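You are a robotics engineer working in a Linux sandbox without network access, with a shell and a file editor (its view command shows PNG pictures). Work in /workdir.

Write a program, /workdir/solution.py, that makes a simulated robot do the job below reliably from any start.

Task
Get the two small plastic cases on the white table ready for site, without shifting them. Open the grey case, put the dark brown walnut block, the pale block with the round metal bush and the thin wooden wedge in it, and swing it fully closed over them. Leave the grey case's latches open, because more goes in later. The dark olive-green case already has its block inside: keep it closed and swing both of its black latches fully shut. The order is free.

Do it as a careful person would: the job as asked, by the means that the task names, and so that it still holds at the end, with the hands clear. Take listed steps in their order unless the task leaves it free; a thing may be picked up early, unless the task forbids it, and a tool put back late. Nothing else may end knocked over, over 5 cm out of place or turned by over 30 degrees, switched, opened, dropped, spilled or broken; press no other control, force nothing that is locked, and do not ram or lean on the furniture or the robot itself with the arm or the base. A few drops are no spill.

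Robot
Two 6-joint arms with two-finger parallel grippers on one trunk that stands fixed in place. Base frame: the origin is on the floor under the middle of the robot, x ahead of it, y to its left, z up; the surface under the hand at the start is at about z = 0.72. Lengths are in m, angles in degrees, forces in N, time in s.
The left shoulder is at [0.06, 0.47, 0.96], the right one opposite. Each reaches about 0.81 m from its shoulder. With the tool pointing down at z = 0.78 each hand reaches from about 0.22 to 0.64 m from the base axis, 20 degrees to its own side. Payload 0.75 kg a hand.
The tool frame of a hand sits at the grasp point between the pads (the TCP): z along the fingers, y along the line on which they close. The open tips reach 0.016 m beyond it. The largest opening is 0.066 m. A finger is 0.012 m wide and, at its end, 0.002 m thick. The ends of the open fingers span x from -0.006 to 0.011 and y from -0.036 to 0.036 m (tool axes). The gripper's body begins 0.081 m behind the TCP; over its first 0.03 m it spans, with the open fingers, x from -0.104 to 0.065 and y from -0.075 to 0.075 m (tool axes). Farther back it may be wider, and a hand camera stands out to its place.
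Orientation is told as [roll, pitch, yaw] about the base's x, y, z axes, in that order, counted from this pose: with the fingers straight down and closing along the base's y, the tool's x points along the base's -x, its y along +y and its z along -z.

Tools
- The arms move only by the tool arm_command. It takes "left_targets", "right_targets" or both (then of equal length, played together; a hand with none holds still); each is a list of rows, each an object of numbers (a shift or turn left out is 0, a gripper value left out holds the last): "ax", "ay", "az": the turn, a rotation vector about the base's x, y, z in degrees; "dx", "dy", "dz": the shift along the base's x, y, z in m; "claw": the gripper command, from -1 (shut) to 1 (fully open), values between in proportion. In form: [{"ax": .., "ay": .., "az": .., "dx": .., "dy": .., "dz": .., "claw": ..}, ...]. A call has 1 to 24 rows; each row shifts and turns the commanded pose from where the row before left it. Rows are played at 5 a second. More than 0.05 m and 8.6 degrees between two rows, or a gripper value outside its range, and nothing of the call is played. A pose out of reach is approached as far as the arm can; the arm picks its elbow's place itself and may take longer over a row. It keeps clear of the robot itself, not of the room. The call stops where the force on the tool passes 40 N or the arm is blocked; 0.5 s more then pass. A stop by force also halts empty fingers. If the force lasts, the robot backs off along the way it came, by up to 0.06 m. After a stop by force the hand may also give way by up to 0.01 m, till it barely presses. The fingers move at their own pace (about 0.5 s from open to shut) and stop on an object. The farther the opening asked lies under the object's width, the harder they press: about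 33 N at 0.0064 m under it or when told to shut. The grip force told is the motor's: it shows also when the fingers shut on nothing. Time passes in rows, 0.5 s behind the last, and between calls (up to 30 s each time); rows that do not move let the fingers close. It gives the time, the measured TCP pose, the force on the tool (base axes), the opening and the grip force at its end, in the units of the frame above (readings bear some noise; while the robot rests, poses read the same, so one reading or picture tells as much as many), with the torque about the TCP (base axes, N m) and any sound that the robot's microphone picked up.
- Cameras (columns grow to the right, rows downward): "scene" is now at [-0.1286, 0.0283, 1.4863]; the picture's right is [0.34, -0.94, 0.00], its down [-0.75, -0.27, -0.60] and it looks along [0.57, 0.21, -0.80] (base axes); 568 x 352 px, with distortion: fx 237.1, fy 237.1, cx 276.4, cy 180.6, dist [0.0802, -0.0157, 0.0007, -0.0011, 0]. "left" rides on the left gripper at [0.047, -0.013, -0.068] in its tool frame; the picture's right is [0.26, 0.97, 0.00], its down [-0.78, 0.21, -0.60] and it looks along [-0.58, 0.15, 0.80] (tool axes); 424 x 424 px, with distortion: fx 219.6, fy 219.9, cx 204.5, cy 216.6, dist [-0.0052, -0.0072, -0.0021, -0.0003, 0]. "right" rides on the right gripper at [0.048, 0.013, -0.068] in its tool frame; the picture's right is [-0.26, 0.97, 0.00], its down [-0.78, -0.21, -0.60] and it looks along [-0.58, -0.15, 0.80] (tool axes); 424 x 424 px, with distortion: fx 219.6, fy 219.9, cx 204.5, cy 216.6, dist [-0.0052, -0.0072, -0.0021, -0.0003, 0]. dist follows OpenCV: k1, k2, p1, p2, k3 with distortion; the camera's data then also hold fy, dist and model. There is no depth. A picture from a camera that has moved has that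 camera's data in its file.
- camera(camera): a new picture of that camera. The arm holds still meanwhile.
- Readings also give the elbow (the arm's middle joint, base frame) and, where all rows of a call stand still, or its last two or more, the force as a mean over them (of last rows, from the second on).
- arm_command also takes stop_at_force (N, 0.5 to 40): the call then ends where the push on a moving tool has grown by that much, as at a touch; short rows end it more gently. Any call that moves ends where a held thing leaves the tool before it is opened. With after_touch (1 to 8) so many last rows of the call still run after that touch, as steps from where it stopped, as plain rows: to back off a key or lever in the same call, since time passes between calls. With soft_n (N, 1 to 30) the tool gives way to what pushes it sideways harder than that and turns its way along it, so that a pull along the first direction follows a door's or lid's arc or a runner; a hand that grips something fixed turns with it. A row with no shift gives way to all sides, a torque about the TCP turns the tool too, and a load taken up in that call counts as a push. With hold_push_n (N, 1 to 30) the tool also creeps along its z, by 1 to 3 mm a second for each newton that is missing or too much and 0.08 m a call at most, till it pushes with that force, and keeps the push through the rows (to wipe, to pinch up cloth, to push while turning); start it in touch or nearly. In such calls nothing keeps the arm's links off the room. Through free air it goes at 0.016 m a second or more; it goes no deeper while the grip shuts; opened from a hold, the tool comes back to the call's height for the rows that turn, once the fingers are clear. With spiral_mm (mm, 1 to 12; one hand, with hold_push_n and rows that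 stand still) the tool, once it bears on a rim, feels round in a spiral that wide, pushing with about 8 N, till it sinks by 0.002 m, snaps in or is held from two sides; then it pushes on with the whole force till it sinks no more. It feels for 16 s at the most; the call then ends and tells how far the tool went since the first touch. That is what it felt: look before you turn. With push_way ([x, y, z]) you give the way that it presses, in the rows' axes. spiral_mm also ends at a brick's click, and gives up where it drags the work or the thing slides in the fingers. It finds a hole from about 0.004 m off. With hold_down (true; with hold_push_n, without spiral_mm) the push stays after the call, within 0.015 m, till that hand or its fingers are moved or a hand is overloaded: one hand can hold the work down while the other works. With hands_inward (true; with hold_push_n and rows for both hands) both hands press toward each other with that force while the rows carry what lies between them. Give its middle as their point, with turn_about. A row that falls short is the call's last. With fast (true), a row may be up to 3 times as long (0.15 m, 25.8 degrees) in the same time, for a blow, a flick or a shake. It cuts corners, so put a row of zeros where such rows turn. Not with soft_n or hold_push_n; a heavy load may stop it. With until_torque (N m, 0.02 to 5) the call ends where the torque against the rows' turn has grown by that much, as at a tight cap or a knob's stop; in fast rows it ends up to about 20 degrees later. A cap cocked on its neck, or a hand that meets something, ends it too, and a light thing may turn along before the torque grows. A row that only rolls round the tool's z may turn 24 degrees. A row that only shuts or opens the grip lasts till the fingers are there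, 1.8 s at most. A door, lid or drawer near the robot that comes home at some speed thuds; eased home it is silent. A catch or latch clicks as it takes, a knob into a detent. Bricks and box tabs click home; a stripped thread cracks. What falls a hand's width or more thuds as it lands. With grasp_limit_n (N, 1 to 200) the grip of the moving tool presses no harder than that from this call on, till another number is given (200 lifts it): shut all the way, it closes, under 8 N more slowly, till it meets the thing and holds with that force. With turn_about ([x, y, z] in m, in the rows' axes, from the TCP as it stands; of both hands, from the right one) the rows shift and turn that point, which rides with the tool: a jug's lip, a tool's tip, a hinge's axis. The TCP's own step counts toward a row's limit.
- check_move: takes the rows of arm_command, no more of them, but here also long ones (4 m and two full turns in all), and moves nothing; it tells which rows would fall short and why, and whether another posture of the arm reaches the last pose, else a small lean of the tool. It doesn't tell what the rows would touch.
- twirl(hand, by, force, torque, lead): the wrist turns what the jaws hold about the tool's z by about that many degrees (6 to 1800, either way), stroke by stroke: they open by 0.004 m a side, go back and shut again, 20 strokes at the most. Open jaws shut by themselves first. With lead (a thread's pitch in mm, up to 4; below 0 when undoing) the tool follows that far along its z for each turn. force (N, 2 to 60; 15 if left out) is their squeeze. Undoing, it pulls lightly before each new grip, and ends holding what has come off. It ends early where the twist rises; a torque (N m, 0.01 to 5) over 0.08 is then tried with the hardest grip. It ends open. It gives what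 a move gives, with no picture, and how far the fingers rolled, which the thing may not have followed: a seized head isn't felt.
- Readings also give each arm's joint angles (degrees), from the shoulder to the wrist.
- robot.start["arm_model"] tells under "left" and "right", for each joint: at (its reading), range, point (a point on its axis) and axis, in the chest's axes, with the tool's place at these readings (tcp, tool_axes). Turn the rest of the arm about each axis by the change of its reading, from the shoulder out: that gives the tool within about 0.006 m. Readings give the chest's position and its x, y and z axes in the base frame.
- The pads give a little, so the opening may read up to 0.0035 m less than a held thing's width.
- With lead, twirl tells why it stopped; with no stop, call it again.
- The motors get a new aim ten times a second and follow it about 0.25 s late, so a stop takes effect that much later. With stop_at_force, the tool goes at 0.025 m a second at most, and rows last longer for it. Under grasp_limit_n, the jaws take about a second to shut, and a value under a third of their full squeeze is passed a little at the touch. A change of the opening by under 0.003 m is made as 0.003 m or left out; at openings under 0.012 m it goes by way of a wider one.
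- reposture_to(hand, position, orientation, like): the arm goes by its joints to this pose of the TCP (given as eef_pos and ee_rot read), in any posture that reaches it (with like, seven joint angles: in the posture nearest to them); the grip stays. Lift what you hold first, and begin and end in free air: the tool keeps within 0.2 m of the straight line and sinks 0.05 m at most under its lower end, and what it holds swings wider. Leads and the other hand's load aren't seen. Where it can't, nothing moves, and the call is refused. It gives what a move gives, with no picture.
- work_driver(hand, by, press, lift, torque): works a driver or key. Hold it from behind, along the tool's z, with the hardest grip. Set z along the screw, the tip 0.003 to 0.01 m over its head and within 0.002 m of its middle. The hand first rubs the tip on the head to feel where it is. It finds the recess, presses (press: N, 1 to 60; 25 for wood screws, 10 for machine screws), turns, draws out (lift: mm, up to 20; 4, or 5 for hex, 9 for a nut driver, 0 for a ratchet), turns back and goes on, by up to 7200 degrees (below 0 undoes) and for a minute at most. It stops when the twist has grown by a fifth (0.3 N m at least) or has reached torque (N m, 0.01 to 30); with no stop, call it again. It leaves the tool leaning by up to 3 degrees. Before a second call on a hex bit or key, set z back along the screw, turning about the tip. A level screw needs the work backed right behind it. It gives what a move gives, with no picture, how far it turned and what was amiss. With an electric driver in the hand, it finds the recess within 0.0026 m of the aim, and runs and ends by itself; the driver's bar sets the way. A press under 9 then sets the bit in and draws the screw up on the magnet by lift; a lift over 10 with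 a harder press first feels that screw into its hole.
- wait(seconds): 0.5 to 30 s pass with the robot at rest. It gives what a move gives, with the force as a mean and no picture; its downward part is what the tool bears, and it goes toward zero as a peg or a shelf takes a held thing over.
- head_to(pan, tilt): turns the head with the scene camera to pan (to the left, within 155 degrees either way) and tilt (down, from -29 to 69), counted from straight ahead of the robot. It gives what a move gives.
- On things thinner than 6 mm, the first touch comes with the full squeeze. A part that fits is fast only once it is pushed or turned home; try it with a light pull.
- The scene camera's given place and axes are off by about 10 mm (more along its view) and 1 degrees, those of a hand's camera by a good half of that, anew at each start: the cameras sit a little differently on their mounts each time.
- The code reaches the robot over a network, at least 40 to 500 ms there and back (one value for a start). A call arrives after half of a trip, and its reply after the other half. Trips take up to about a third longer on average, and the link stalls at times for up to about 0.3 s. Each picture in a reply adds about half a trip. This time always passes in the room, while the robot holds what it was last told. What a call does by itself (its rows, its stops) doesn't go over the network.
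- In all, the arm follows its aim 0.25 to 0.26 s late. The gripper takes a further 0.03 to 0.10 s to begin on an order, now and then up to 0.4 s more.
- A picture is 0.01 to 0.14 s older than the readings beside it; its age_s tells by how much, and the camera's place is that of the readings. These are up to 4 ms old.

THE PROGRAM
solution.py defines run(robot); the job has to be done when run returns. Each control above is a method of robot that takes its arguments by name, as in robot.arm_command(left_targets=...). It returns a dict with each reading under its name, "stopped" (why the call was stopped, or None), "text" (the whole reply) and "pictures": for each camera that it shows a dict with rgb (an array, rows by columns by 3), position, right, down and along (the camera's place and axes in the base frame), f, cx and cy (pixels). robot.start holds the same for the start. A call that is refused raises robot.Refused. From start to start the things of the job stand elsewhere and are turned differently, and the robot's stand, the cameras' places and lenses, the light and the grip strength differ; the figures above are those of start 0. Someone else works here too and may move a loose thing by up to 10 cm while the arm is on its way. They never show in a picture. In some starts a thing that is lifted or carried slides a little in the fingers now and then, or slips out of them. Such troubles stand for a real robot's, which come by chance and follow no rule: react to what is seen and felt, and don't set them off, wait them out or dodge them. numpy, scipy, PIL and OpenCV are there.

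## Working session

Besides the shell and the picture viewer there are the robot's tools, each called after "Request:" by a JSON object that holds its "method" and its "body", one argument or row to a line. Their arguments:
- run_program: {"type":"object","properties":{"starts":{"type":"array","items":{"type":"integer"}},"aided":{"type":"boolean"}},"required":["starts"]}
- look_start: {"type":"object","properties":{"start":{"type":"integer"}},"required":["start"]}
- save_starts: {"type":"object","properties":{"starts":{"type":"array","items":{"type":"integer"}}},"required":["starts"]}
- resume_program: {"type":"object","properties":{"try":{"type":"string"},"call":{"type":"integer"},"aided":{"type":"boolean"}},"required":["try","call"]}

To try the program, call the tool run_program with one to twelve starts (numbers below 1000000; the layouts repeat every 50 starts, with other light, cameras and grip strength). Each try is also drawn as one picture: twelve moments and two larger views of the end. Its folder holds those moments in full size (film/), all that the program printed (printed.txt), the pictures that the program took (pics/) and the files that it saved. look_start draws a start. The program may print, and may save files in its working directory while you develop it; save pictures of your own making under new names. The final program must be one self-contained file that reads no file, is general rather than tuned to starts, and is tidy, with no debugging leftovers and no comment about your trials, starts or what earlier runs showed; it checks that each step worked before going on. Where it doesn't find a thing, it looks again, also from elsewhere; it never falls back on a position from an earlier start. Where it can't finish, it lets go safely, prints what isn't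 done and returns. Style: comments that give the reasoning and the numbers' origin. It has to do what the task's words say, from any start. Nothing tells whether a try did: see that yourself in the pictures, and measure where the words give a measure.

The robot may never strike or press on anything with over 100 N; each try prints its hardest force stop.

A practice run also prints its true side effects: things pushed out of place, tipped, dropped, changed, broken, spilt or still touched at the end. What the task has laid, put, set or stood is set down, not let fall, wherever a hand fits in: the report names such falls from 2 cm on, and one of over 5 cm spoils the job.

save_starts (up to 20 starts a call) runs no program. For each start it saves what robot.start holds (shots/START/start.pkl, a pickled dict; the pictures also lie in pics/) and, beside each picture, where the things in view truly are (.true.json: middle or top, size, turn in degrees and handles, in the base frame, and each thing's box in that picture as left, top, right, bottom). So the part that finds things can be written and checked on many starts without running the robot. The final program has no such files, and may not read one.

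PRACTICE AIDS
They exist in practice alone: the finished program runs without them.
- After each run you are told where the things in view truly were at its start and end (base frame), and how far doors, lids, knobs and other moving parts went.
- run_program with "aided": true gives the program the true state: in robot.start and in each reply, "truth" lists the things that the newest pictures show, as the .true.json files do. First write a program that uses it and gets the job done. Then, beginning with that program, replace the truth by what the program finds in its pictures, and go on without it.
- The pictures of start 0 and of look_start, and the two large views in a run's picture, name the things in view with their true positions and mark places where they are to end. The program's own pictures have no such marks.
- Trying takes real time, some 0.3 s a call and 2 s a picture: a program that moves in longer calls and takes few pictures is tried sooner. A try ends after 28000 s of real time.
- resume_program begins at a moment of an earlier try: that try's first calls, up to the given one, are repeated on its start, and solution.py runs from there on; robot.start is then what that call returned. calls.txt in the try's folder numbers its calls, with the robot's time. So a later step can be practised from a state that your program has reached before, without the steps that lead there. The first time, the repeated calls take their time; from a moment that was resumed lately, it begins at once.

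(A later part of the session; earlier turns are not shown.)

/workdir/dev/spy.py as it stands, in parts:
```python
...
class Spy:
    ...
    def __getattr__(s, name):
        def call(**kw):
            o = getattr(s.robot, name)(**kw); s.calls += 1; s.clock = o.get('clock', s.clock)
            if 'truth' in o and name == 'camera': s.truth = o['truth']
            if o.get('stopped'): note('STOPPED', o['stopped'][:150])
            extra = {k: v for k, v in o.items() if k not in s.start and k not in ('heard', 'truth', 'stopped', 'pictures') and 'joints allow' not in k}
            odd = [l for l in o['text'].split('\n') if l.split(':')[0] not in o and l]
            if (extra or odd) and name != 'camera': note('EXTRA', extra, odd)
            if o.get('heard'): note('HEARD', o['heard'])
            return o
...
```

Request:
{"method": "run_program", "body": {
  "starts": [6,7,8,9,11,12],
  "aided": true
}}

```text
start 6: the program ran to its end; ended at 377 s after 218 calls; force stops 0; side effects: none; picture: runs/029_start6/film.png
truly, at the start (base frame, m): rough walnut block middle [0.391, 0.404, 0.74], turned -11.0 degrees; bushed block middle [0.302, 0.244, 0.741], turned 71.0 degrees; left latch middle [0.374, -0.02, 0.804], turned to 70.0 degrees (shut 0.0, open 70.0); right latch middle [0.374, -0.161, 0.804], turned to 70.0 degrees (shut 0.0, open 70.0); oak wedge middle [0.299, 0.136, 0.729], turned -114.0 degrees; hinge jig case lid middle [0.548, -0.09, 0.854], turned to -0.0 degrees (shut 0.0, open 105.0); right latch middle [0.364, 0.133, 0.765], turned to 70.0 degrees (shut 0.0, open 70.0); hinge jig case middle [0.529, -0.09, 0.776], turned -90.0 degrees; brass bush middle [0.301, 0.244, 0.765], slid to 0.0 (shut 0.0, open 0.016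); left latch middle [0.364, 0.274, 0.765], turned to 70.0 degrees (shut 0.0, open 70.0); pull jig case lid middle [0.537, 0.205, 0.815], turned to -0.0 degrees (shut 0.0, open 105.0); shop rag middle [0.468, 0.151, 0.721], its own corners [[0.614, 0.04, 0.721], [0.572, 0.295, 0.721], [0.332, 0.26, 0.721], [0.373, 0.004, 0.721]], 100% lying open; pull jig case middle [0.519, 0.205, 0.757], turned -90.0 degrees
truly, at the end (base frame, m): left latch middle [0.398, -0.021, 0.825], turned to 0.0 degrees (shut 0.0, open 70.0); right latch middle [0.399, -0.162, 0.824], turned to 0.0 degrees (shut 0.0, open 70.0); nut driver middle [0.335, 0.579, 0.853], turned 90.0 degrees; left latch middle [0.363, 0.273, 0.765], turned to 70.0 degrees (shut 0.0, open 70.0); right latch middle [0.364, 0.133, 0.765], turned to 70.0 degrees (shut 0.0, open 70.0); pull jig case lid middle [0.537, 0.205, 0.815], turned to -0.0 degrees (shut 0.0, open 105.0); hinge jig case lid middle [0.545, -0.091, 0.854], turned to -0.0 degrees (shut 0.0, open 105.0); pull jig case middle [0.519, 0.205, 0.757], turned -89.0 degrees; shop rag middle [0.468, 0.151, 0.721], its own corners [[0.614, 0.04, 0.721], [0.572, 0.295, 0.721], [0.332, 0.26, 0.721], [0.373, 0.004, 0.721]], 100% lying open; tool tote middle [0.399, 0.711, 0.888], turned 90.0 degrees; hinge jig case middle [0.527, -0.09, 0.776], turned -90.0 degrees; screwdriver middle [0.421, 0.712, 0.74], turned 90.0 degrees; screwdriver middle [0.453, 0.712, 0.74], turned 90.0 degrees
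truly, parts that move: left latch turns from 0 (shut) to 70 (open) degrees: 70 at the start, 11.2 to 70 on the way, 11.2 at the end; right latch turns from 0 (shut) to 70 (open) degrees: 70 at the start, 0.1 to 70 on the way, 0.1 at the end; hinge jig case lid turns from 0 (shut) to 105 (open) degrees: -0 at the start, -0 to -0 on the way, -0 at the end; right latch turns from 0 (shut) to 70 (open) degrees: 70 at the start, 70 to 70 on the way, 70 at the end; brass bush slides from 0 (shut) to 16 (open) mm: 0 at the start, 0 to 0 on the way, 0 at the end; left latch turns from 0 (shut) to 70 (open) degrees: 70 at the start, 70 to 70 on the way, 70 at the end; pull jig case lid turns from 0 (shut) to 105 (open) degrees: -0 at the start, -0 to 81.2 on the way, -0 at the end; right latch turns from 0 (shut) to 70 (open) degrees: 0 at the start, 0 to 0 on the way, 0 at the end
Done.
cpu 44

start 7: the program ran to its end; ended at 357 s after 203 calls; force stops 0; side effects: none; picture: runs/029_start7/film.png
truly, at the start (base frame, m): rough walnut block middle [0.486, 0.345, 0.74], turned -95.0 degrees; bushed block middle [0.353, 0.266, 0.74], turned 3.0 degrees; left latch middle [0.424, -0.07, 0.804], turned to 70.0 degrees (shut 0.0, open 70.0); right latch middle [0.424, -0.21, 0.804], turned to 70.0 degrees (shut 0.0, open 70.0); oak wedge middle [0.35, 0.04, 0.729], turned 90.0 degrees; left latch middle [0.413, 0.224, 0.765], turned to 70.0 degrees (shut 0.0, open 70.0); right latch middle [0.414, 0.083, 0.765], turned to 70.0 degrees (shut 0.0, open 70.0); brass bush middle [0.353, 0.266, 0.765], slid to 0.0 (shut 0.0, open 0.016); pull jig case lid middle [0.587, 0.155, 0.815], turned to -0.0 degrees (shut 0.0, open 105.0); hinge jig case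 lid middle [0.598, -0.14, 0.854], turned to -0.0 degrees (shut 0.0, open 105.0); shop rag middle [0.518, 0.101, 0.721], its own corners [[0.664, -0.01, 0.721], [0.622, 0.245, 0.721], [0.382, 0.21, 0.721], [0.423, -0.045, 0.721]], 100% lying open; pull jig case middle [0.569, 0.155, 0.757], turned -90.0 degrees; hinge jig case middle [0.579, -0.14, 0.776], turned -90.0 degrees; nut driver middle [0.385, 0.529, 0.853], turned 90.0 degrees
truly, at the end (base frame, m): left latch middle [0.451, -0.07, 0.825], turned to 0.1 degrees (shut 0.0, open 70.0); right latch middle [0.451, -0.211, 0.824], turned to 0.0 degrees (shut 0.0, open 70.0); nut driver middle [0.385, 0.529, 0.853], turned 90.0 degrees; left latch middle [0.412, 0.221, 0.765], turned to 70.0 degrees (shut 0.0, open 70.0); right latch middle [0.414, 0.08, 0.765], turned to 70.0 degrees (shut 0.0, open 70.0); hinge jig case lid middle [0.598, -0.14, 0.854], turned to -0.0 degrees (shut 0.0, open 105.0); tool tote middle [0.448, 0.662, 0.888], turned 90.0 degrees; pull jig case lid middle [0.586, 0.153, 0.815], turned to -0.0 degrees (shut 0.0, open 105.0); screwdriver middle [0.502, 0.663, 0.74], turned 90.0 degrees; pull jig case middle [0.568, 0.153, 0.757], turned -89.0 degrees; hinge jig case middle [0.58, -0.14, 0.776], turned -90.0 degrees
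truly, parts that move: left latch turns from 0 (shut) to 70 (open) degrees: 70 at the start, 0.1 to 70 on the way, 0.1 at the end; right latch turns from 0 (shut) to 70 (open) degrees: 70 at the start, 0 to 70 on the way, 0 at the end; left latch turns from 0 (shut) to 70 (open) degrees: 70 at the start, 70 to 70 on the way, 70 at the end; right latch turns from 0 (shut) to 70 (open) degrees: 70 at the start, 70 to 70 on the way, 70 at the end; brass bush slides from 0 (shut) to 16 (open) mm: 0 at the start, 0 to 0 on the way, 0 at the end; pull jig case lid turns from 0 (shut) to 105 (open) degrees: -0 at the start, -0 to 81.5 on the way, -0 at the end; hinge jig case lid turns from 0 (shut) to 105 (open) degrees: -0 at the start, -0 to -0 on the way, -0 at the end; right latch turns from 0 (shut) to 70 (open) degrees: 0.1 at the start, 0.1 to 0.1 on the way, 0.1 at the end
Done.
cpu 39

start 8: the program ran to its end; ended at 350 s after 203 calls; force stops 0; side effects: none; picture: runs/029_start8/film.png
truly, at the start (base frame, m): rough walnut block middle [0.42, 0.353, 0.74], turned 180.0 degrees; bushed block middle [0.305, 0.25, 0.741], turned 90.0 degrees; left latch middle [0.374, -0.02, 0.804], turned to 70.0 degrees (shut 0.0, open 70.0); right latch middle [0.374, -0.16, 0.804], turned to 70.0 degrees (shut 0.0, open 70.0); oak wedge middle [0.301, -0.003, 0.729], turned 97.0 degrees; hinge jig case lid middle [0.548, -0.09, 0.854], turned to -0.0 degrees (shut 0.0, open 105.0); right latch middle [0.364, 0.133, 0.765], turned to 70.0 degrees (shut 0.0, open 70.0); hinge jig case middle [0.529, -0.09, 0.776], turned -90.0 degrees; brass bush middle [0.304, 0.25, 0.765], slid to 0.0 (shut 0.0, open 0.016); left latch middle [0.363, 0.274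, 0.765], turned to 70.0 degrees (shut 0.0, open 70.0); pull jig case lid middle [0.537, 0.205, 0.815], turned to -0.0 degrees (shut 0.0, open 105.0); shop rag middle [0.468, 0.151, 0.721], its own corners [[0.613, 0.04, 0.721], [0.572, 0.295, 0.721], [0.332, 0.26, 0.721], [0.373, 0.005, 0.721]], 100% lying open; pull jig case middle [0.519, 0.205, 0.757], turned -90.0 degrees
truly, at the end (base frame, m): left latch middle [0.401, -0.02, 0.825], turned to 0.1 degrees (shut 0.0, open 70.0); right latch middle [0.401, -0.161, 0.824], turned to 0.0 degrees (shut 0.0, open 70.0); nut driver middle [0.335, 0.579, 0.853], turned 90.0 degrees; left latch middle [0.364, 0.273, 0.765], turned to 70.0 degrees (shut 0.0, open 70.0); right latch middle [0.365, 0.132, 0.765], turned to 70.0 degrees (shut 0.0, open 70.0); pull jig case lid middle [0.538, 0.204, 0.815], turned to -0.0 degrees (shut 0.0, open 105.0); hinge jig case lid middle [0.548, -0.09, 0.854], turned to -0.0 degrees (shut 0.0, open 105.0); pull jig case middle [0.519, 0.204, 0.757], turned -89.0 degrees; shop rag middle [0.468, 0.151, 0.721], its own corners [[0.613, 0.04, 0.721], [0.572, 0.295, 0.721], [0.333, 0.26, 0.721], [0.373, 0.005, 0.721]], 100% lying open; tool tote middle [0.398, 0.712, 0.888], turned 90.0 degrees; hinge jig case middle [0.529, -0.09, 0.776], turned -90.0 degrees; screwdriver middle [0.452, 0.713, 0.74], turned 90.0 degrees; plywood strip middle [0.583, 0.594, 0.765], turned 95.0 degrees
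truly, parts that move: left latch turns from 0 (shut) to 70 (open) degrees: 70 at the start, 0.1 to 70 on the way, 0.1 at the end; right latch turns from 0 (shut) to 70 (open) degrees: 70 at the start, 0 to 70 on the way, 0 at the end; hinge jig case lid turns from 0 (shut) to 105 (open) degrees: -0 at the start, -0 to -0 on the way, -0 at the end; right latch turns from 0 (shut) to 70 (open) degrees: 70 at the start, 70 to 70 on the way, 70 at the end; brass bush slides from 0 (shut) to 16 (open) mm: 0 at the start, 0 to 0 on the way, 0 at the end; left latch turns from 0 (shut) to 70 (open) degrees: 70 at the start, 70 to 70 on the way, 70 at the end; pull jig case lid turns from 0 (shut) to 105 (open) degrees: -0 at the start, -0 to 81.8 on the way, -0 at the end; right latch turns from 0 (shut) to 70 (open) degrees: 27.8 at the start, 0.1 to 27.8 on the way, 0.1 at the end
Done.
cpu 42

start 9: the program ran to its end; ended at 415 s after 202 calls; force stops 0; side effects: none; picture: runs/029_start9/film.png
truly, at the start (base frame, m): rough walnut block middle [0.421, 0.381, 0.74], turned -167.0 degrees; bushed block middle [0.301, 0.272, 0.74], turned -86.0 degrees; left latch middle [0.374, -0.02, 0.804], turned to 70.0 degrees (shut 0.0, open 70.0); right latch middle [0.374, -0.16, 0.804], turned to 70.0 degrees (shut 0.0, open 70.0); oak wedge middle [0.308, 0.123, 0.729], turned 100.0 degrees; right latch middle [0.364, 0.133, 0.765], turned to 70.0 degrees (shut 0.0, open 70.0); pull jig case lid middle [0.537, 0.205, 0.815], turned to -0.0 degrees (shut 0.0, open 105.0); left latch middle [0.363, 0.274, 0.765], turned to 70.0 degrees (shut 0.0, open 70.0); brass bush middle [0.301, 0.272, 0.765], slid to 0.0 (shut 0.0, open 0.016); shop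 rag middle [0.468, 0.151, 0.721], its own corners [[0.613, 0.04, 0.721], [0.572, 0.295, 0.721], [0.333, 0.26, 0.721], [0.373, 0.005, 0.721]], 100% lying open; pull jig case middle [0.519, 0.205, 0.757], turned -90.0 degrees; hinge jig case lid middle [0.548, -0.09, 0.854], turned to -0.0 degrees (shut 0.0, open 105.0); nut driver middle [0.335, 0.579, 0.853], turned 90.0 degrees; hinge jig case middle [0.529, -0.09, 0.776], turned -90.0 degrees; battery pack middle [0.712, 0.26, 0.758], turned 90.0 degrees
truly, at the end (base frame, m): left latch middle [0.401, -0.02, 0.825], turned to 0.1 degrees (shut 0.0, open 70.0); right latch middle [0.401, -0.161, 0.824], turned to 0.0 degrees (shut 0.0, open 70.0); nut driver middle [0.335, 0.579, 0.853], turned 90.0 degrees; left latch middle [0.362, 0.274, 0.765], turned to 70.0 degrees (shut 0.0, open 70.0); right latch middle [0.363, 0.133, 0.765], turned to 70.0 degrees (shut 0.0, open 70.0); pull jig case lid middle [0.536, 0.205, 0.815], turned to -0.0 degrees (shut 0.0, open 105.0); hinge jig case lid middle [0.548, -0.09, 0.854], turned to -0.0 degrees (shut 0.0, open 105.0); pull jig case middle [0.518, 0.205, 0.757], turned -90.0 degrees; shop rag middle [0.468, 0.151, 0.721], its own corners [[0.614, 0.04, 0.721], [0.572, 0.295, 0.721], [0.332, 0.26, 0.721], [0.373, 0.005, 0.721]], 100% lying open; tool tote middle [0.398, 0.712, 0.888], turned 90.0 degrees; hinge jig case middle [0.529, -0.09, 0.776], turned -90.0 degrees; screwdriver middle [0.42, 0.713, 0.74], turned 90.0 degrees; screwdriver middle [0.452, 0.713, 0.74], turned 90.0 degrees
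truly, parts that move: left latch turns from 0 (shut) to 70 (open) degrees: 70 at the start, 0.1 to 70 on the way, 0.1 at the end; right latch turns from 0 (shut) to 70 (open) degrees: 70 at the start, 0 to 70 on the way, 0 at the end; right latch turns from 0 (shut) to 70 (open) degrees: 70 at the start, 70 to 70 on the way, 70 at the end; pull jig case lid turns from 0 (shut) to 105 (open) degrees: -0 at the start, -0 to 81.9 on the way, -0 at the end; left latch turns from 0 (shut) to 70 (open) degrees: 70 at the start, 70 to 70 on the way, 70 at the end; brass bush slides from 0 (shut) to 16 (open) mm: 0 at the start, 0 to 0 on the way, 0 at the end; hinge jig case lid turns from 0 (shut) to 105 (open) degrees: -0 at the start, -0 to -0 on the way, -0 at the end; right latch turns from 0 (shut) to 70 (open) degrees: 32 at the start, 32 to 32 on the way, 32 at the end
Done.
cpu 39

start 11: the program ran to its end; ended at 356 s after 195 calls; force stops 0; side effects: none; picture: runs/029_start11/film.png
truly, at the start (base frame, m): rough walnut block middle [0.388, 0.403, 0.74], turned 32.0 degrees; bushed block middle [0.301, 0.197, 0.741], turned -119.0 degrees; left latch middle [0.374, -0.02, 0.804], turned to 70.0 degrees (shut 0.0, open 70.0); right latch middle [0.374, -0.16, 0.804], turned to 70.0 degrees (shut 0.0, open 70.0); oak wedge middle [0.3, 0.09, 0.729], turned 90.0 degrees; hinge jig case lid middle [0.548, -0.09, 0.854], turned to -0.0 degrees (shut 0.0, open 105.0); left latch middle [0.363, 0.274, 0.765], turned to 70.0 degrees (shut 0.0, open 70.0); brass bush middle [0.301, 0.197, 0.765], slid to 0.0 (shut 0.0, open 0.016); right latch middle [0.364, 0.133, 0.765], turned to 70.0 degrees (shut 0.0, open 70.0); pull jig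 case lid middle [0.537, 0.205, 0.815], turned to -0.0 degrees (shut 0.0, open 105.0); hinge jig case middle [0.529, -0.09, 0.776], turned -90.0 degrees; pull jig case middle [0.519, 0.205, 0.757], turned -90.0 degrees; shop rag middle [0.468, 0.151, 0.721], its own corners [[0.613, 0.04, 0.721], [0.572, 0.295, 0.721], [0.332, 0.26, 0.721], [0.373, 0.005, 0.721]], 100% lying open; nut driver middle [0.335, 0.579, 0.853], turned 90.0 degrees
truly, at the end (base frame, m): left latch middle [0.401, -0.02, 0.825], turned to 0.1 degrees (shut 0.0, open 70.0); right latch middle [0.401, -0.161, 0.824], turned to 0.0 degrees (shut 0.0, open 70.0); nut driver middle [0.335, 0.579, 0.853], turned 90.0 degrees; left latch middle [0.363, 0.275, 0.765], turned to 70.0 degrees (shut 0.0, open 70.0); right latch middle [0.363, 0.134, 0.765], turned to 70.0 degrees (shut 0.0, open 70.0); pull jig case lid middle [0.537, 0.205, 0.815], turned to -0.0 degrees (shut 0.0, open 105.0); hinge jig case lid middle [0.548, -0.09, 0.854], turned to -0.0 degrees (shut 0.0, open 105.0); pull jig case middle [0.518, 0.204, 0.757], turned -90.0 degrees; shop rag middle [0.468, 0.151, 0.721], its own corners [[0.614, 0.04, 0.721], [0.572, 0.295, 0.721], [0.332, 0.26, 0.721], [0.373, 0.005, 0.721]], 100% lying open; tool tote middle [0.398, 0.712, 0.888], turned 90.0 degrees; screwdriver middle [0.42, 0.713, 0.74], turned 90.0 degrees; hinge jig case middle [0.529, -0.09, 0.776], turned -90.0 degrees; screwdriver middle [0.452, 0.713, 0.74], turned 90.0 degrees; plywood strip middle [0.583, 0.594, 0.765], turned 95.0 degrees
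truly, parts that move: left latch turns from 0 (shut) to 70 (open) degrees: 70 at the start, 0.1 to 70 on the way, 0.1 at the end; right latch turns from 0 (shut) to 70 (open) degrees: 70 at the start, 0 to 70 on the way, 0 at the end; hinge jig case lid turns from 0 (shut) to 105 (open) degrees: -0 at the start, -0 to -0 on the way, -0 at the end; left latch turns from 0 (shut) to 70 (open) degrees: 70 at the start, 70 to 70 on the way, 70 at the end; brass bush slides from 0 (shut) to 16 (open) mm: 0 at the start, 0 to 0 on the way, 0 at the end; right latch turns from 0 (shut) to 70 (open) degrees: 70 at the start, 70 to 70 on the way, 70 at the end; pull jig case lid turns from 0 (shut) to 105 (open) degrees: -0 at the start, -0 to 81.8 on the way, -0 at the end; right latch turns from 0 (shut) to 70 (open) degrees: 70 at the start, 70 to 70 on the way, 70 at the end
Done.
cpu 34

start 12: the program ran to its end; ended at 377 s after 198 calls; force stops 0; side effects: none; picture: runs/029_start12/film.png
truly, at the start (base frame, m): rough walnut block middle [0.415, 0.429, 0.74], turned -154.0 degrees; bushed block middle [0.305, 0.3, 0.741], turned 90.0 degrees; left latch middle [0.374, 0.03, 0.804], turned to 70.0 degrees (shut 0.0, open 70.0); right latch middle [0.374, -0.11, 0.804], turned to 70.0 degrees (shut 0.0, open 70.0); oak wedge middle [0.312, 0.093, 0.729], turned 95.0 degrees; hinge jig case lid middle [0.548, -0.04, 0.854], turned to -0.0 degrees (shut 0.0, open 105.0); right latch middle [0.364, 0.183, 0.765], turned to 70.0 degrees (shut 0.0, open 70.0); brass bush middle [0.304, 0.3, 0.765], slid to 0.0 (shut 0.0, open 0.016); left latch middle [0.363, 0.324, 0.765], turned to 70.0 degrees (shut 0.0, open 70.0); pull jig case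 lid middle [0.537, 0.255, 0.815], turned to -0.0 degrees (shut 0.0, open 105.0); hinge jig case middle [0.529, -0.04, 0.776], turned -90.0 degrees; shop rag middle [0.468, 0.201, 0.721], its own corners [[0.613, 0.09, 0.721], [0.572, 0.345, 0.721], [0.332, 0.31, 0.721], [0.373, 0.055, 0.721]], 100% lying open; pull jig case middle [0.519, 0.255, 0.757], turned -90.0 degrees; nut driver middle [0.335, 0.629, 0.853], turned 90.0 degrees
truly, at the end (base frame, m): left latch middle [0.401, 0.03, 0.825], turned to 0.1 degrees (shut 0.0, open 70.0); right latch middle [0.401, -0.111, 0.824], turned to 0.0 degrees (shut 0.0, open 70.0); left latch middle [0.363, 0.323, 0.765], turned to 70.0 degrees (shut 0.0, open 70.0); nut driver middle [0.335, 0.629, 0.853], turned 90.0 degrees; right latch middle [0.364, 0.183, 0.765], turned to 70.0 degrees (shut 0.0, open 70.0); pull jig case lid middle [0.537, 0.254, 0.815], turned to -0.0 degrees (shut 0.0, open 105.0); pull jig case middle [0.519, 0.254, 0.757], turned -90.0 degrees; shop rag middle [0.468, 0.201, 0.721], its own corners [[0.613, 0.09, 0.721], [0.572, 0.345, 0.721], [0.332, 0.31, 0.721], [0.373, 0.055, 0.721]], 100% lying open; hinge jig case lid middle [0.548, -0.04, 0.854], turned to -0.0 degrees (shut 0.0, open 105.0)
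truly, parts that move: left latch turns from 0 (shut) to 70 (open) degrees: 70 at the start, 0.1 to 70 on the way, 0.1 at the end; right latch turns from 0 (shut) to 70 (open) degrees: 70 at the start, 0 to 70 on the way, 0 at the end; hinge jig case lid turns from 0 (shut) to 105 (open) degrees: -0 at the start, -0 to -0 on the way, -0 at the end; right latch turns from 0 (shut) to 70 (open) degrees: 70 at the start, 70 to 70 on the way, 70 at the end; brass bush slides from 0 (shut) to 16 (open) mm: 0 at the start, 0 to 0 on the way, 0 at the end; left latch turns from 0 (shut) to 70 (open) degrees: 70 at the start, 70 to 70 on the way, 70 at the end; pull jig case lid turns from 0 (shut) to 105 (open) degrees: -0 at the start, -0 to 81.3 on the way, -0 at the end; right latch turns from 0 (shut) to 70 (open) degrees: 48 at the start, 0.1 to 48 on the way, 0.1 at the end
Done.
cpu 34
```

```bash
cd /workdir; python3 dev/digest.py 029
```

```text
== 029_start6
   cal 0.93 0.59 0.56 w0.75 e2 b0.46 e3 w0.59 e2 rf 4/0.50 L10 rf 2/0.52 L7 
   !! c72 EXTRA {'left_mean force': [0.65, -0.08, 0.02], 'right_mean force': [11.83, 7.79, 2.49]} [] rf 4/0.56 lid 81.9/0.56 
   c91 bushed c0 r8 s16 n0.40 e3 n0.39 e3 
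   c98 bushed c0 r10 s16 n0.41 e4 
   c104 bushed c0 r9 s16 n0.42 e4 n0.36 e4 
   !! c117 EXTRA {'left_mean force': [-1.56, 0.63, 5.12], 'right_mean force': [1.09, 0.83, -0.66]} [] h0.38 e3 h0.44 e2 feel[0.3, -0.8, 4.8] 
   !! c128 EXTRA {'left_mean force': [-11.33, 6.28, 5.82], 'right_mean force': [0.76, 0.55, 0.03]} [] s0.55 e3 
   c131 wedge c1 r2 s0 n0.48 e0 n0.49 e1 
   !! c145 EXTRA {'left_mean force': [-4.0, 5.4, 6.09], 'right_mean force': [0.3, 0.43, -0.18]} [] h0.57 e1 h0.55 e3 
   !! c155 EXTRA {'left_mean force': [-7.16, 5.23, 6.55], 'right_mean force': [0.23, 0.46, -0.1]} [] s0.67 e2 
   c158 walnut c0 r24 s0 n0.67 e3 n0.69 e3 
   !! c173 EXTRA {'left_mean force': [-0.79, 0.77, 5.78], 'right_mean force': [0.01, 0.06, 0.09]} [] h0.64 e3 h0.59 e4 
   !! c184 EXTRA {'left_mean force': [-16.35, 7.33, 5.21], 'right_mean force': [0.0, 0.16, 0.06]} [] s0.58 e4 lid 81.5/0.55 
   !! c198 EXTRA {'left_mean force': [-5.95, 3.96, 3.14], 'right_mean force': [0.04, 0.07, 0.04]} [] pinch 0.0185 19:4 19:4 19:3 18:3 lid 0.1/0.55
== 029_start7
   cal 0.91 0.55 0.53 w0.72 e6 b0.45 e5 w0.54 e7 rf 4/0.46 L10 rf 1/0.48 L10 rf 4/0.57 lid 81.7/0.55 
   c90 wedge c0 r23 s0 n0.47 e5 n0.51 e5 
   !! c103 EXTRA {'left_mean force': [-1.38, 0.61, 4.27], 'right_mean force': [1.62, 0.85, -0.28]} [] h0.52 e5 h0.61 e6 
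   !! c114 EXTRA {'left_mean force': [-19.72, 15.26, 7.54], 'right_mean force': [1.32, 0.89, -0.01]} [] s0.66 e6 
   c117 bushed c1 r19 s16 n0.39 e6 n0.42 e6 
   !! c129 EXTRA {'left_mean force': [-8.21, 6.3, 6.12], 'right_mean force': [0.54, 0.47, -0.1]} [] h0.36 e6 h0.34 e7 
   !! c140 EXTRA {'left_mean force': [-3.08, 2.89, 5.01], 'right_mean force': [0.44, -0.07, -0.34]} [] s0.49 e7 
   c143 walnut c2 r6 s0 n0.69 e4 n0.70 e4 
   !! c159 EXTRA {'left_mean force': [-2.08, 1.01, 5.37], 'right_mean force': [0.2, -0.02, -0.19]} [] h0.58 e4 h0.55 e6 
   !! c169 EXTRA {'left_mean force': [-11.75, 6.73, 5.12], 'right_mean force': [-0.05, 0.22, 0.1]} [] s0.54 e6 lid 82.1/0.54 
   !! c182 EXTRA {'left_mean force': [-10.68, 6.89, 1.56], 'right_mean force': [0.03, 0.18, -0.09]} [] pinch 0.0176 18:3 18:3 18:2 19:3 lid 0.1/0.54 
   !! c203 EXTRA {'left_mean force': [10.24, -5.35, 1.04], 'right_mean force': [0.18, -0.04, -0.01]} []
== 029_start8
   cal 0.92 0.54 0.54 w0.68 e6 b0.41 e5 w0.47 e4 rf 4/0.50 L10 rf 1/0.49 L10 
   !! c69 EXTRA {'left_mean force': [1.22, -0.1, -0.34], 'right_mean force': [10.91, 7.53, 2.05]} [] rf 4/0.52 lid 82.1/0.56 
   c88 wedge c0 r9 s0 n0.42 e3 n0.43 e4 
   !! c99 EXTRA {'left_mean force': [-0.12, 1.99, 6.72], 'right_mean force': [1.68, 0.63, -0.85]} [] h0.52 e4 h0.52 e4 
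   !! c110 EXTRA {'left_mean force': [-7.36, 4.88, 5.6], 'right_mean force': [1.01, 0.61, -0.29]} [] s0.60 e4 
   c113 bushed c4 r9 s8 
   !! c115 EXTRA {'left_mean force': [11.95, -9.19, -3.77], 'right_mean force': [1.09, 0.39, 0.1]} [] n0.42 e4 n0.36 e4 
   !! c123 EXTRA {'left_mean force': [-7.61, 5.92, 4.66], 'right_mean force': [0.88, 0.46, -0.07]} [] h0.40 e3 
   !! c128 EXTRA {'left_mean force': [-16.0, 8.39, -1.77], 'right_mean force': [0.77, 0.52, -0.2]} [] h0.42 e5 
   !! c135 EXTRA {'left_mean force': [-5.35, 2.15, 5.38], 'right_mean force': [0.35, 0.19, -0.33]} [] s0.49 e4 
   c138 walnut c7 r7 s0 n0.64 e5 n0.71 e3 
   c145 walnut c1 r12 s0 n0.72 e3 n0.74 e3 
   !! c158 EXTRA {'left_mean force': [-7.23, 3.32, 6.18], 'right_mean force': [0.27, 0.23, 0.02]} [] h0.57 e4 h0.52 e4 
   !! c168 EXTRA {'left_mean force': [-2.73, 0.9, 4.38], 'right_mean force': [0.06, -0.05, -0.02]} [] s0.56 e5 lid 81.8/0.50 
   !! c182 EXTRA {'left_mean force': [-9.56, 4.99, 1.76], 'right_mean force': [-0.01, 0.18, 0.03]} [] pinch 0.0168 18:2 18:3 18:2 19:3 lid -0.1/0.50
== 029_start9
   cal 0.93 0.55 0.56 w0.64 e4 b0.41 e3 w0.50 e3 rf 3/0.52 L14 rf 1/0.53 L10 
   !! c71 EXTRA {'left_mean force': [0.75, -0.28, 0.09], 'right_mean force': [12.09, 8.35, 2.84]} [] rf 3/0.54 lid 82.1/0.48 
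   c94 wedge c1 r6 s0 n0.47 e3 n0.48 e3 
   !! c108 EXTRA {'left_mean force': [-1.3, -0.22, 7.23], 'right_mean force': [1.2, 1.02, -0.22]} [] h0.38 e4 h0.59 e5 
   !! c119 EXTRA {'left_mean force': [-13.89, 10.01, 5.32], 'right_mean force': [1.0, 0.69, -0.07]} [] s0.56 e4 
   c122 bushed c4 r10 s0 n0.40 e4 n0.33 e3 
   !! c134 EXTRA {'left_mean force': [0.16, -0.16, 4.17], 'right_mean force': [0.43, 0.07, -0.11]} [] h0.40 e2 
   !! c138 EXTRA {'left_mean force': [-16.27, 8.92, -2.54], 'right_mean force': [0.24, 0.29, -0.16]} [] h0.45 e4 
   !! c145 EXTRA {'left_mean force': [-12.86, 7.44, 2.63], 'right_mean force': [0.28, 0.01, 0.16]} [] s0.44 e4 
   c148 walnut c0 r12 s0 n0.66 e5 n0.66 e5 
   !! c157 EXTRA {'left_mean force': [2.03, 0.47, 7.27], 'right_mean force': [0.21, 0.28, -0.27]} [] h0.61 e4 h0.53 e3 
   !! c168 EXTRA {'left_mean force': [-19.35, 8.51, 5.07], 'right_mean force': [0.17, 0.24, -0.07]} [] s0.52 e4 lid 81.8/0.49 
   !! c182 EXTRA {'left_mean force': [-13.36, 8.12, 0.04], 'right_mean force': [-0.07, -0.23, -0.05]} [] pinch 0.0168 17:2 18:2 18:3 19:3 lid 0.1/0.51
== 029_start11
   cal 0.92 0.56 0.56 w0.70 e2 b0.41 e2 w0.47 e2 rf 4/0.53 L10 rf 2/0.52 L10 
   !! c70 EXTRA {'left_mean force': [0.85, -0.62, -0.28], 'right_mean force': [11.38, 8.23, 1.71]} [] rf 3/0.49 lid 82.7/0.51 
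   c90 wedge c0 r19 s0 n0.41 e3 n0.40 e4 
   !! c103 EXTRA {'left_mean force': [1.23, -5.58, 8.55], 'right_mean force': [1.72, 1.15, -0.34]} [] h0.46 e2 h0.56 e2 
   !! c114 EXTRA {'left_mean force': [-3.6, 2.45, 6.77], 'right_mean force': [1.17, 0.14, -0.17]} [] s0.57 e3 
   c117 bushed c1 r9 s0 n0.36 e3 n0.35 e3 
   !! c126 EXTRA {'left_mean force': [1.83, -3.56, 8.71], 'right_mean force': [0.69, 0.2, 0.04]} [] h0.35 e2 h0.38 e2 
   !! c136 EXTRA {'left_mean force': [-7.64, 5.23, 4.52], 'right_mean force': [0.49, 0.2, 0.1]} [] s0.43 e3 
   c139 walnut c0 r23 s0 n0.70 e2 n0.71 e2 
   !! c150 EXTRA {'left_mean force': [-9.51, 2.03, 6.61], 'right_mean force': [0.24, 0.09, -0.05]} [] h0.66 e1 h0.54 e3 
   !! c160 EXTRA {'left_mean force': [-0.89, -0.16, 4.07], 'right_mean force': [-0.03, 0.28, -0.04]} [] s0.55 e2 lid 81.9/0.48 
   !! c175 EXTRA {'left_mean force': [-7.89, 4.47, 2.29], 'right_mean force': [0.09, -0.02, -0.04]} [] pinch 0.0165 17:2 18:2 18:2 19:3 lid -0.1/0.51
== 029_start12
   cal 0.94 0.59 0.56 w0.73 e5 b0.44 e4 w0.52 e4 
   !! c37 EXTRA {'left_mean force': [2.74, -1.13, -0.68], 'right_mean force': [0.26, 2.89, 5.0]} [] rf 4/0.53 L14 rf 1/0.54 L14 
   !! c70 EXTRA {'left_mean force': [-1.14, -2.53, 6.74], 'right_mean force': [8.04, 5.46, 0.78]} [] rf 3/0.55 lid 81.8/0.55 
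   c90 wedge c0 r10 s0 n0.41 e4 n0.42 e4 
   !! c102 EXTRA {'left_mean force': [-6.25, 8.89, 5.3], 'right_mean force': [1.45, 1.0, -0.03]} [] h0.60 e3 h0.54 e5 
   !! c113 EXTRA {'left_mean force': [-7.32, 4.51, 5.7], 'right_mean force': [0.75, 0.52, -0.09]} [] s0.64 e5 
   c116 bushed c4 r8 s8 n0.43 e5 n0.38 e4 
   !! c125 EXTRA {'left_mean force': [1.6, -2.06, 8.73], 'right_mean force': [0.53, 0.6, 0.0]} [] h0.43 e3 
   !! c130 EXTRA {'left_mean force': [-15.16, 6.53, -1.8], 'right_mean force': [0.73, 0.38, -0.35]} [] h0.43 e5 
   !! c137 EXTRA {'left_mean force': [2.31, -1.01, 4.85], 'right_mean force': [0.37, 0.12, 0.19]} [] s0.51 e5 
   c140 walnut c0 r10 s0 n0.70 e4 n0.72 e4 
   !! c149 EXTRA {'left_mean force': [0.28, 1.09, 7.31], 'right_mean force': [-0.01, 0.09, -0.02]} [] h0.61 e4 h0.56 e6 
   !! c161 EXTRA {'left_mean force': [-15.05, 6.47, 4.36], 'right_mean force': [0.23, 0.11, -0.19]} [] s0.60 e5 lid 81.3/0.58 
   !! c177 EXTRA {'left_mean force': [-7.13, 3.26, 2.35], 'right_mean force': [0.1, -0.03, 0.0]} [] pinch 0.018 18:4 18:4 18:4 18:5 lid -0.1/0.54 
   !! c198 EXTRA {'left_mean force': [4.51, -3.04, -5.15], 'right_mean force': [-0.33, -0.13, 0.11]} []
```

```bash
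cd /workdir && sed -i "s/and 'joints allow' not in k}/and 'joints allow' not in k and 'mean force' not in k}/" dev/spy.py && cat dev/t34.py; grep -v EXTRA runs/029_start6/notes.txt | sed -n 1,22p | cut -c1-260; python3 dev/t34.py 029_start6 36 72
```

```text
from lib import *
run,a,b=sys.argv[1],int(sys.argv[2]),int(sys.argv[3])
job,V=load_run(run)
for m in pickle.load(open(f'/workdir/runs/{run}/moves.pkl','rb')):
    if a<=m['call']<=b:
        arm=getattr(job,m['side']); f=lambda q:(arm.forward(q+arm.offsets)[0]*1000).round(1)
        print(m['call'],f(m['q0']),'->',f(m['q1']),'want',f(m['want']),'q',np.degrees(m['q1']).round(),'F',m['F'],m['gap'],(m['r'] or '')[:30])
[40 c35] calibration 0.93 [0.0007 0.0007]
[40 c35] grey case [0.6822 0.2102 0.7921 0.9322] 0.59
[40 c35] olive case [ 0.6945 -0.0877  0.8316  0.2797] 0.56
[40 c35] walnut block [390.6 405.8 738.4] yaw 169.6 tilt 0.0 0.75 TRUE roughlock [391 404 740] -11.0 0
[40 c35] bushed block [301.8 245.4 738.1] yaw 71.2 tilt 0.0 0.46 TRUE bushelock [302 244 741] 71.0 1 | brassbush 0.0
[40 c35] wedge [299.4 136.8 727. ] yaw -113.3 tilt 0.0 0.59 TRUE oak wedge [299 136 729] -114.0 0
[40 c35] mark pull  l -0.0 | hinge l -0.0 | pull c [519 205 757] -90.0 0
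[74 c40] refit olive case [-0.6 -3.9  1.2 -0.4] 0.5
[87 c49] HEARD click
[90 c52] latch 1 10 [(1, 0.45), (11, 0.45), (23, 0.31), (44, 0.2), (55, 0.13), (71, 0.14)]
[90 c52] mark hinge l -0.0 | hingec [529 -90 776] -90.0 0 | pull  l -0.0 | pull c [519 205 757] -90.0 0
[96 c57] refit olive case [-1.8 -0.6  0.3  0.2] 0.52
[110 c67] HEARD click
[114 c70] latch 0 7 [(4, 0.37), (12, 0.42), (21, 0.32), (36, 0.18), (55, 0.15), (69, 0.16)]
[120 c72] mark hinge l -0.0 | hingec [527 -90 776] -90.0 0 | pull  l -0.0 | pull c [519 205 757] -90.0 0
[128 c77] refit grey case [-2.2 -3.1 -2.1 -0.6] 0.56
[156 c91] lid [81.9  0.   2.5 -1.3] 0.56
[156 c91] mark pull  l 81.2 | hinge l -0.0 | pull c [519 205 757] -89.0 0 | hingec [527 -90 776] -90.0 0
[156 c91] pack bushed block cost 0.2 room 8 hold [-3.  0.  6.] shift [-16.   0.   4.]
[166 c95] near bushed block [302.  245.9 738.1] yaw 71.4 tilt 0.0 0.4 TRUE bushelock [302 244 741] 71.0 1 | brassbush 0.0
[166 c95] near wedge [326.2 245.7 732.2] yaw -109.2 tilt 90.0 0.0 TRUE oak wedge [299 136 729] -114.0 0
[166 c95] near walnut block [391.2 408.  737.5] yaw 168.4 tilt 0.0 0.67 TRUE roughlock [391 404 740] -11.0 0
36 [ 305.5 -314.  1030.5] -> [ 279.2 -159.9  882. ] want [ 281.1 -156.8  883. ] q [ 79.  14. 128. -72.  58.  42.] F [-0.2  4.4  6.3] 0.066 
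38 [ 279.2 -159.9  882. ] -> [ 328.6 -158.6  847.7] want [ 330.2 -156.5  848.6] q [ 71.  22. 126. -83.  53.  49.] F [ -5.4 -10.5   5.4] 0.066 
39 [ 328.6 -158.6  847.7] -> [ 330.9 -157.6  847.2] want [ 330.2 -156.5  848.6] q [ 70.  22. 125. -83.  52.  50.] F [ -5.3 -10.7   6.1] 0.066 
41 [ 330.9 -157.6  847.2] -> [ 341.9 -156.8  840.5] want [ 341.4 -157.6  841.2] q [ 68.  24. 124. -84.  51.  50.] F [ -5.1 -10.    6.3] 0.066 
42 [ 341.9 -156.8  840.5] -> [ 360.6 -158.1  826.5] want [ 361.8 -157.7  826.9] q [ 66.  27. 123. -88.  50.  52.] F [ -6.7 -10.5   6.5] 0.066 
43 [ 360.6 -158.1  826.5] -> [ 365.4 -158.2  837.8] want [ 365.8 -157.7  841. ] q [ 65.  25. 122. -88.  50.  49.] F [ -2.7  -1.6 -10.1] 0.066 
44 [ 365.4 -158.2  837.8] -> [ 370.  -156.7  849.6] want [ 370.2 -157.7  851.3] q [ 64.  24. 122. -86.  50.  46.] F [-2.5 -2.9 -9.9] 0.066 
45 [ 370.  -156.7  849.6] -> [ 376.7 -157.8  860.1] want [ 376.5 -157.7  859.7] q [ 63.  22. 121. -85.  49.  43.] F [ -1.6  -1.4 -10.3] 0.066 
46 [ 376.7 -157.8  860.1] -> [ 383.4 -157.3  865.4] want [ 383.2 -157.7  865.4] q [ 62.  22. 120. -84.  49.  41.] F [-2.7 -1.1 -9.8] 0.066 
47 [ 383.4 -157.3  865.4] -> [ 390.6 -156.1  870.5] want [ 389.6 -157.7  869. ] q [ 61.  21. 119. -85.  48.  40.] F [ -2.2  -1.6 -10.1] 0.066 
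48 [ 390.6 -156.1  870.5] -> [ 394.  -159.4  869.5] want [ 394.7 -157.8  871. ] q [ 61.  21. 119. -84.  48.  40.] F [ -8.  -10.5   3.6] 0.066 
49 [ 394.  -159.4  869.5] -> [ 398.7 -156.7  872. ] want [ 398.3 -157.8  872. ] q [ 60.  22. 118. -84.  47.  39.] F [ -8.1 -11.7   4.4] 0.066 
50 [ 398.7 -156.7  872. ] -> [ 387.7 -157.4  870.5] want [ 388.4 -157.7  870.2] q [ 62.  21. 120. -84.  48.  41.] F [ 8.  13.3 -8.3] 0.066 
51 [ 387.7 -157.4  870.5] -> [ 356.3 -157.1  894.5] want [ 355.7 -157.6  893.2] q [ 66.  16. 122. -78.  52.  38.] F [ 7.5 13.  -8.6] 0.066 
53 [ 356.3 -157.1  894.5] -> [281.1 -16.9 880.9] want [280.3 -16.4 884.2] q [ 82.  34.  93. -63.  67.  29.] F [ -1.6 -17.3   2.2] 0.066 
55 [281.1 -16.9 880.9] -> [328.8 -19.  848.5] want [329.5 -16.6 849.8] q [ 76.  39.  91. -67.  61.  30.] F [ -3.  -15.3   4.6] 0.066 
56 [328.8 -19.  848.5] -> [329.7 -16.6 849. ] want [329.5 -16.6 849.8] q [ 76.  39.  91. -67.  61.  30.] F [ -4.  -16.9   4.1] 0.066 
58 [329.7 -16.6 849. ] -> [339.4 -18.7 842.4] want [339.7 -18.6 841.6] q [ 75.  40.  91. -68.  59.  31.] F [0.1 4.8 5. ] 0.066 
59 [339.4 -18.7 842.4] -> [359.2 -21.6 825. ] want [360.2 -18.6 827.2] q [ 72.  42.  90. -70.  57.  31.] F [ -5.6 -14.9   5.7] 0.066 
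60 [359.2 -21.6 825. ] -> [363.6 -17.2 838.6] want [364.2 -18.6 841.4] q [ 72.  42.  88. -69.  58.  28.] F [-0.4  3.3 -9.1] 0.066 
61 [363.6 -17.2 838.6] -> [367.5 -20.3 849.7] want [368.5 -18.6 851.6] q [ 72.  40.  89. -68.  58.  27.] F [ 4.5 19.9 -9.9] 0.066 
62 [367.5 -20.3 849.7] -> [374.8 -19.6 860.1] want [374.8 -18.6 860. ] q [ 71.  39.  88. -68.  58.  25.] F [-2.3 -2.2 -8.8] 0.066 
63 [374.8 -19.6 860.1] -> [381.5 -18.6 865.9] want [381.5 -18.6 865.7] q [ 70.  39.  87. -67.  58.  23.] F [-2.  -1.2 -8.7] 0.066 
64 [381.5 -18.6 865.9] -> [387.7 -18.4 869.3] want [387.9 -18.6 869.3] q [ 69.  39.  86. -67.  57.  22.] F [-2.3 -0.4 -7.9] 0.066 
65 [387.7 -18.4 869.3] -> [392.7 -20.3 866.2] want [393.1 -18.6 871.3] q [ 69.  39.  86. -67.  57.  22.] F [ -7.9 -15.8   3.1] 0.066 
66 [392.7 -20.3 866.2] -> [397.2 -19.7 870.2] want [396.6 -18.6 872.3] q [ 68.  39.  85. -67.  57.  21.] F [ -0.6  -4.4 -11.2] 0.066 
67 [397.2 -19.7 870.2] -> [400.7 -18.2 874. ] want [399.2 -18.6 872.8] q [ 68.  39.  84. -67.  57.  20.] F [ -0.9  -2.  -10.2] 0.066 
68 [400.7 -18.2 874. ] -> [387.7 -17.1 873. ] want [389.3 -18.6 871.6] q [ 69.  38.  86. -68.  57.  22.] F [ 7.4 18.2 -7.6] 0.066 
69 [387.7 -17.1 873. ] -> [357.2 -18.5 895.2] want [356.6 -18.6 894.5] q [ 73.  35.  89. -65.  61.  22.] F [ 7.  17.9 -6.3] 0.066 
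72 [357.2 -18.5 895.2] -> [ 298.9 -315.7 1030. ] want [ 300. -320. 1020.] q [ 30.  -9. 106.   4.  92.  11.] F [11.5  7.2  2.3] 0.066 
```

```bash
cd /workdir && grep -v EXTRA runs/029_start6/notes.txt | sed -n 23,48p | cut -c1-200; grep -v EXTRA runs/029_start8/notes.txt | grep -A8 "c138" | cut -c1-200 | head -20
```

```text
[169 c97] near bushed block [301.9 246.  738.4] yaw 71.3 tilt 0.0 0.39 TRUE bushelock [302 244 741] 71.0 1 | brassbush 0.0
[169 c97] near wedge [317.2 313.7 719.7] yaw 159.9 tilt 0.0 0.42 TRUE oak wedge [299 136 729] -114.0 0
[169 c97] near walnut block [391.1 407.5 738. ] yaw 168.0 tilt 0.0 0.66 TRUE roughlock [391 404 740] -11.0 0
[172 c98] mark pull c [519 205 757] -89.0 0 | hinge l -0.0 | hingec [527 -90 776] -90.0 0 | pull  l 81.2
[172 c98] pack bushed block cost 0.2 room 10 hold [-9.  0.  5.] shift [-16.   0.   4.]
[185 c103] near bushed block [300.4 246.9 738.3] yaw 71.4 tilt 0.0 0.41 TRUE bushelock [302 244 741] 71.0 1 | brassbush 0.0
[185 c103] near wedge [297.4 138.3 728.9] yaw -113.5 tilt 0.0 0.5 TRUE oak wedge [299 136 729] -114.0 0
[185 c103] near walnut block None 0.0 TRUE roughlock [391 404 740] -11.0 0
[187 c104] mark pull c [519 205 757] -89.0 0 | hinge l -0.0 | hingec [527 -90 776] -90.0 0 | pull  l 81.2
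[187 c104] pack bushed block cost 0.2 room 9 hold [-9.  0.  5.] shift [-14.   8.   4.]
[191 c107] near bushed block [300.2 246.7 738.3] yaw 71.4 tilt 0.0 0.42 TRUE bushelock [302 244 741] 71.0 1 | brassbush 0.0
[191 c107] near wedge [297.5 137.8 728.5] yaw -113.2 tilt 0.0 0.5 TRUE oak wedge [299 136 729] -114.0 0
[191 c107] near walnut block None 0.0 TRUE roughlock [391 404 740] -11.0 0
[193 c109] near bushed block [300.2 246.8 739.3] yaw 71.2 tilt 0.0 0.36 TRUE bushelock [302 244 741] 71.0 1 | brassbush 0.0
[193 c109] near wedge [297.6 137.2 728. ] yaw -113.3 tilt 0.0 0.57 TRUE oak wedge [299 136 729] -114.0 0
[193 c109] near walnut block None 0.0 TRUE roughlock [391 404 740] -11.0 0
[201 c115]    feel [-0.2  0.9 -0. ] [ 2.2 -4.2  5.8]
[203 c116]    feel [-0.9 -0.3 -0. ] [ 0.4 -2.8  5.6]
[204 c117] gap 0.0594
[208 c120] in hand [-1.4 -0.9 -0.6 -0.5] 0.38 0.38 gap 0.0594 [286.6 253.6 835.6] yaw 70.8 tilt 0.2 TRUE bushelock [288 251 837] 71.0 1 | brassbush 0.0
[214 c122] in hand [-0.   0.  -0.1  0. ] 0.44 0.44 gap 0.0594 [458.8 226.7 828.4] yaw -179.5 tilt 1.4 TRUE bushelock [459 225 830] -180.0 1 | brassbush 0.0
[217 c124]    feel [-0.9  0.9  1.2] [ 2.7 -2.1  3.3]
[219 c125]    feel [0.2 0.9 0.6] [ 4.2 -1.5  3.9]
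[220 c126]    feel [-0.4  0.   0.6] [ 4.  -1.6  3.5]
[222 c127]    feel [ 0.3 -0.8  4.8] [-14.4   8.6  11.1]
[226 c131] set [461.4 226.  744.7] yaw 179.9 tilt 0.0 [ 0.4 -0.8  2.6] 0.55 TRUE bushelock [462 225 747] 180.0 0 | brassbush 0.0
[237 c138] set [463.4 229.2 744.5] yaw 1.0 tilt 0.0 [ 0.2  0.6 -0.6] 0.49 TRUE bushelock [464 226 747] 1.0 0 | brassbush 0.0
[237 c138] mark pull c [520 204 757] -89.0 0 | pull  l 81.8 | hinge l -0.0 | hingec [529 -90 776] -90.0 0
[237 c138] pack walnut block cost 6.9 room 7 hold [-51.   0.  15.] shift [0. 0. 4.]
[249 c142] near walnut block [418.9 356.7 739.8] yaw -0.0 tilt 0.0 0.64 TRUE roughlock [414 355 740] 180.0 0
[251 c144] near walnut block [362.  372.2 739.3] yaw 0.2 tilt 0.0 0.71 TRUE roughlock [363 369 740] 180.0 0
[253 c145] mark pull c [520 204 757] -89.0 0
[253 c145] pack walnut block cost 1.1 room 12 hold [-3.  0. 15.] shift [0. 0. 4.]
[257 c148] near walnut block [362.1 372.2 739.9] yaw 0.3 tilt 0.0 0.72 TRUE roughlock [363 369 740] 180.0 0
[259 c150] near walnut block [362.2 372.3 739.3] yaw 0.3 tilt 0.0 0.74 TRUE roughlock [363 369 740] 180.0 0
[267 c156]    feel [ 0.  -0.5  0.4] [-8.8  2.3  7.1]
[268 c157]    feel [ 0.3  0.2 -0. ] [-8.6  3.8  8.6]
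```

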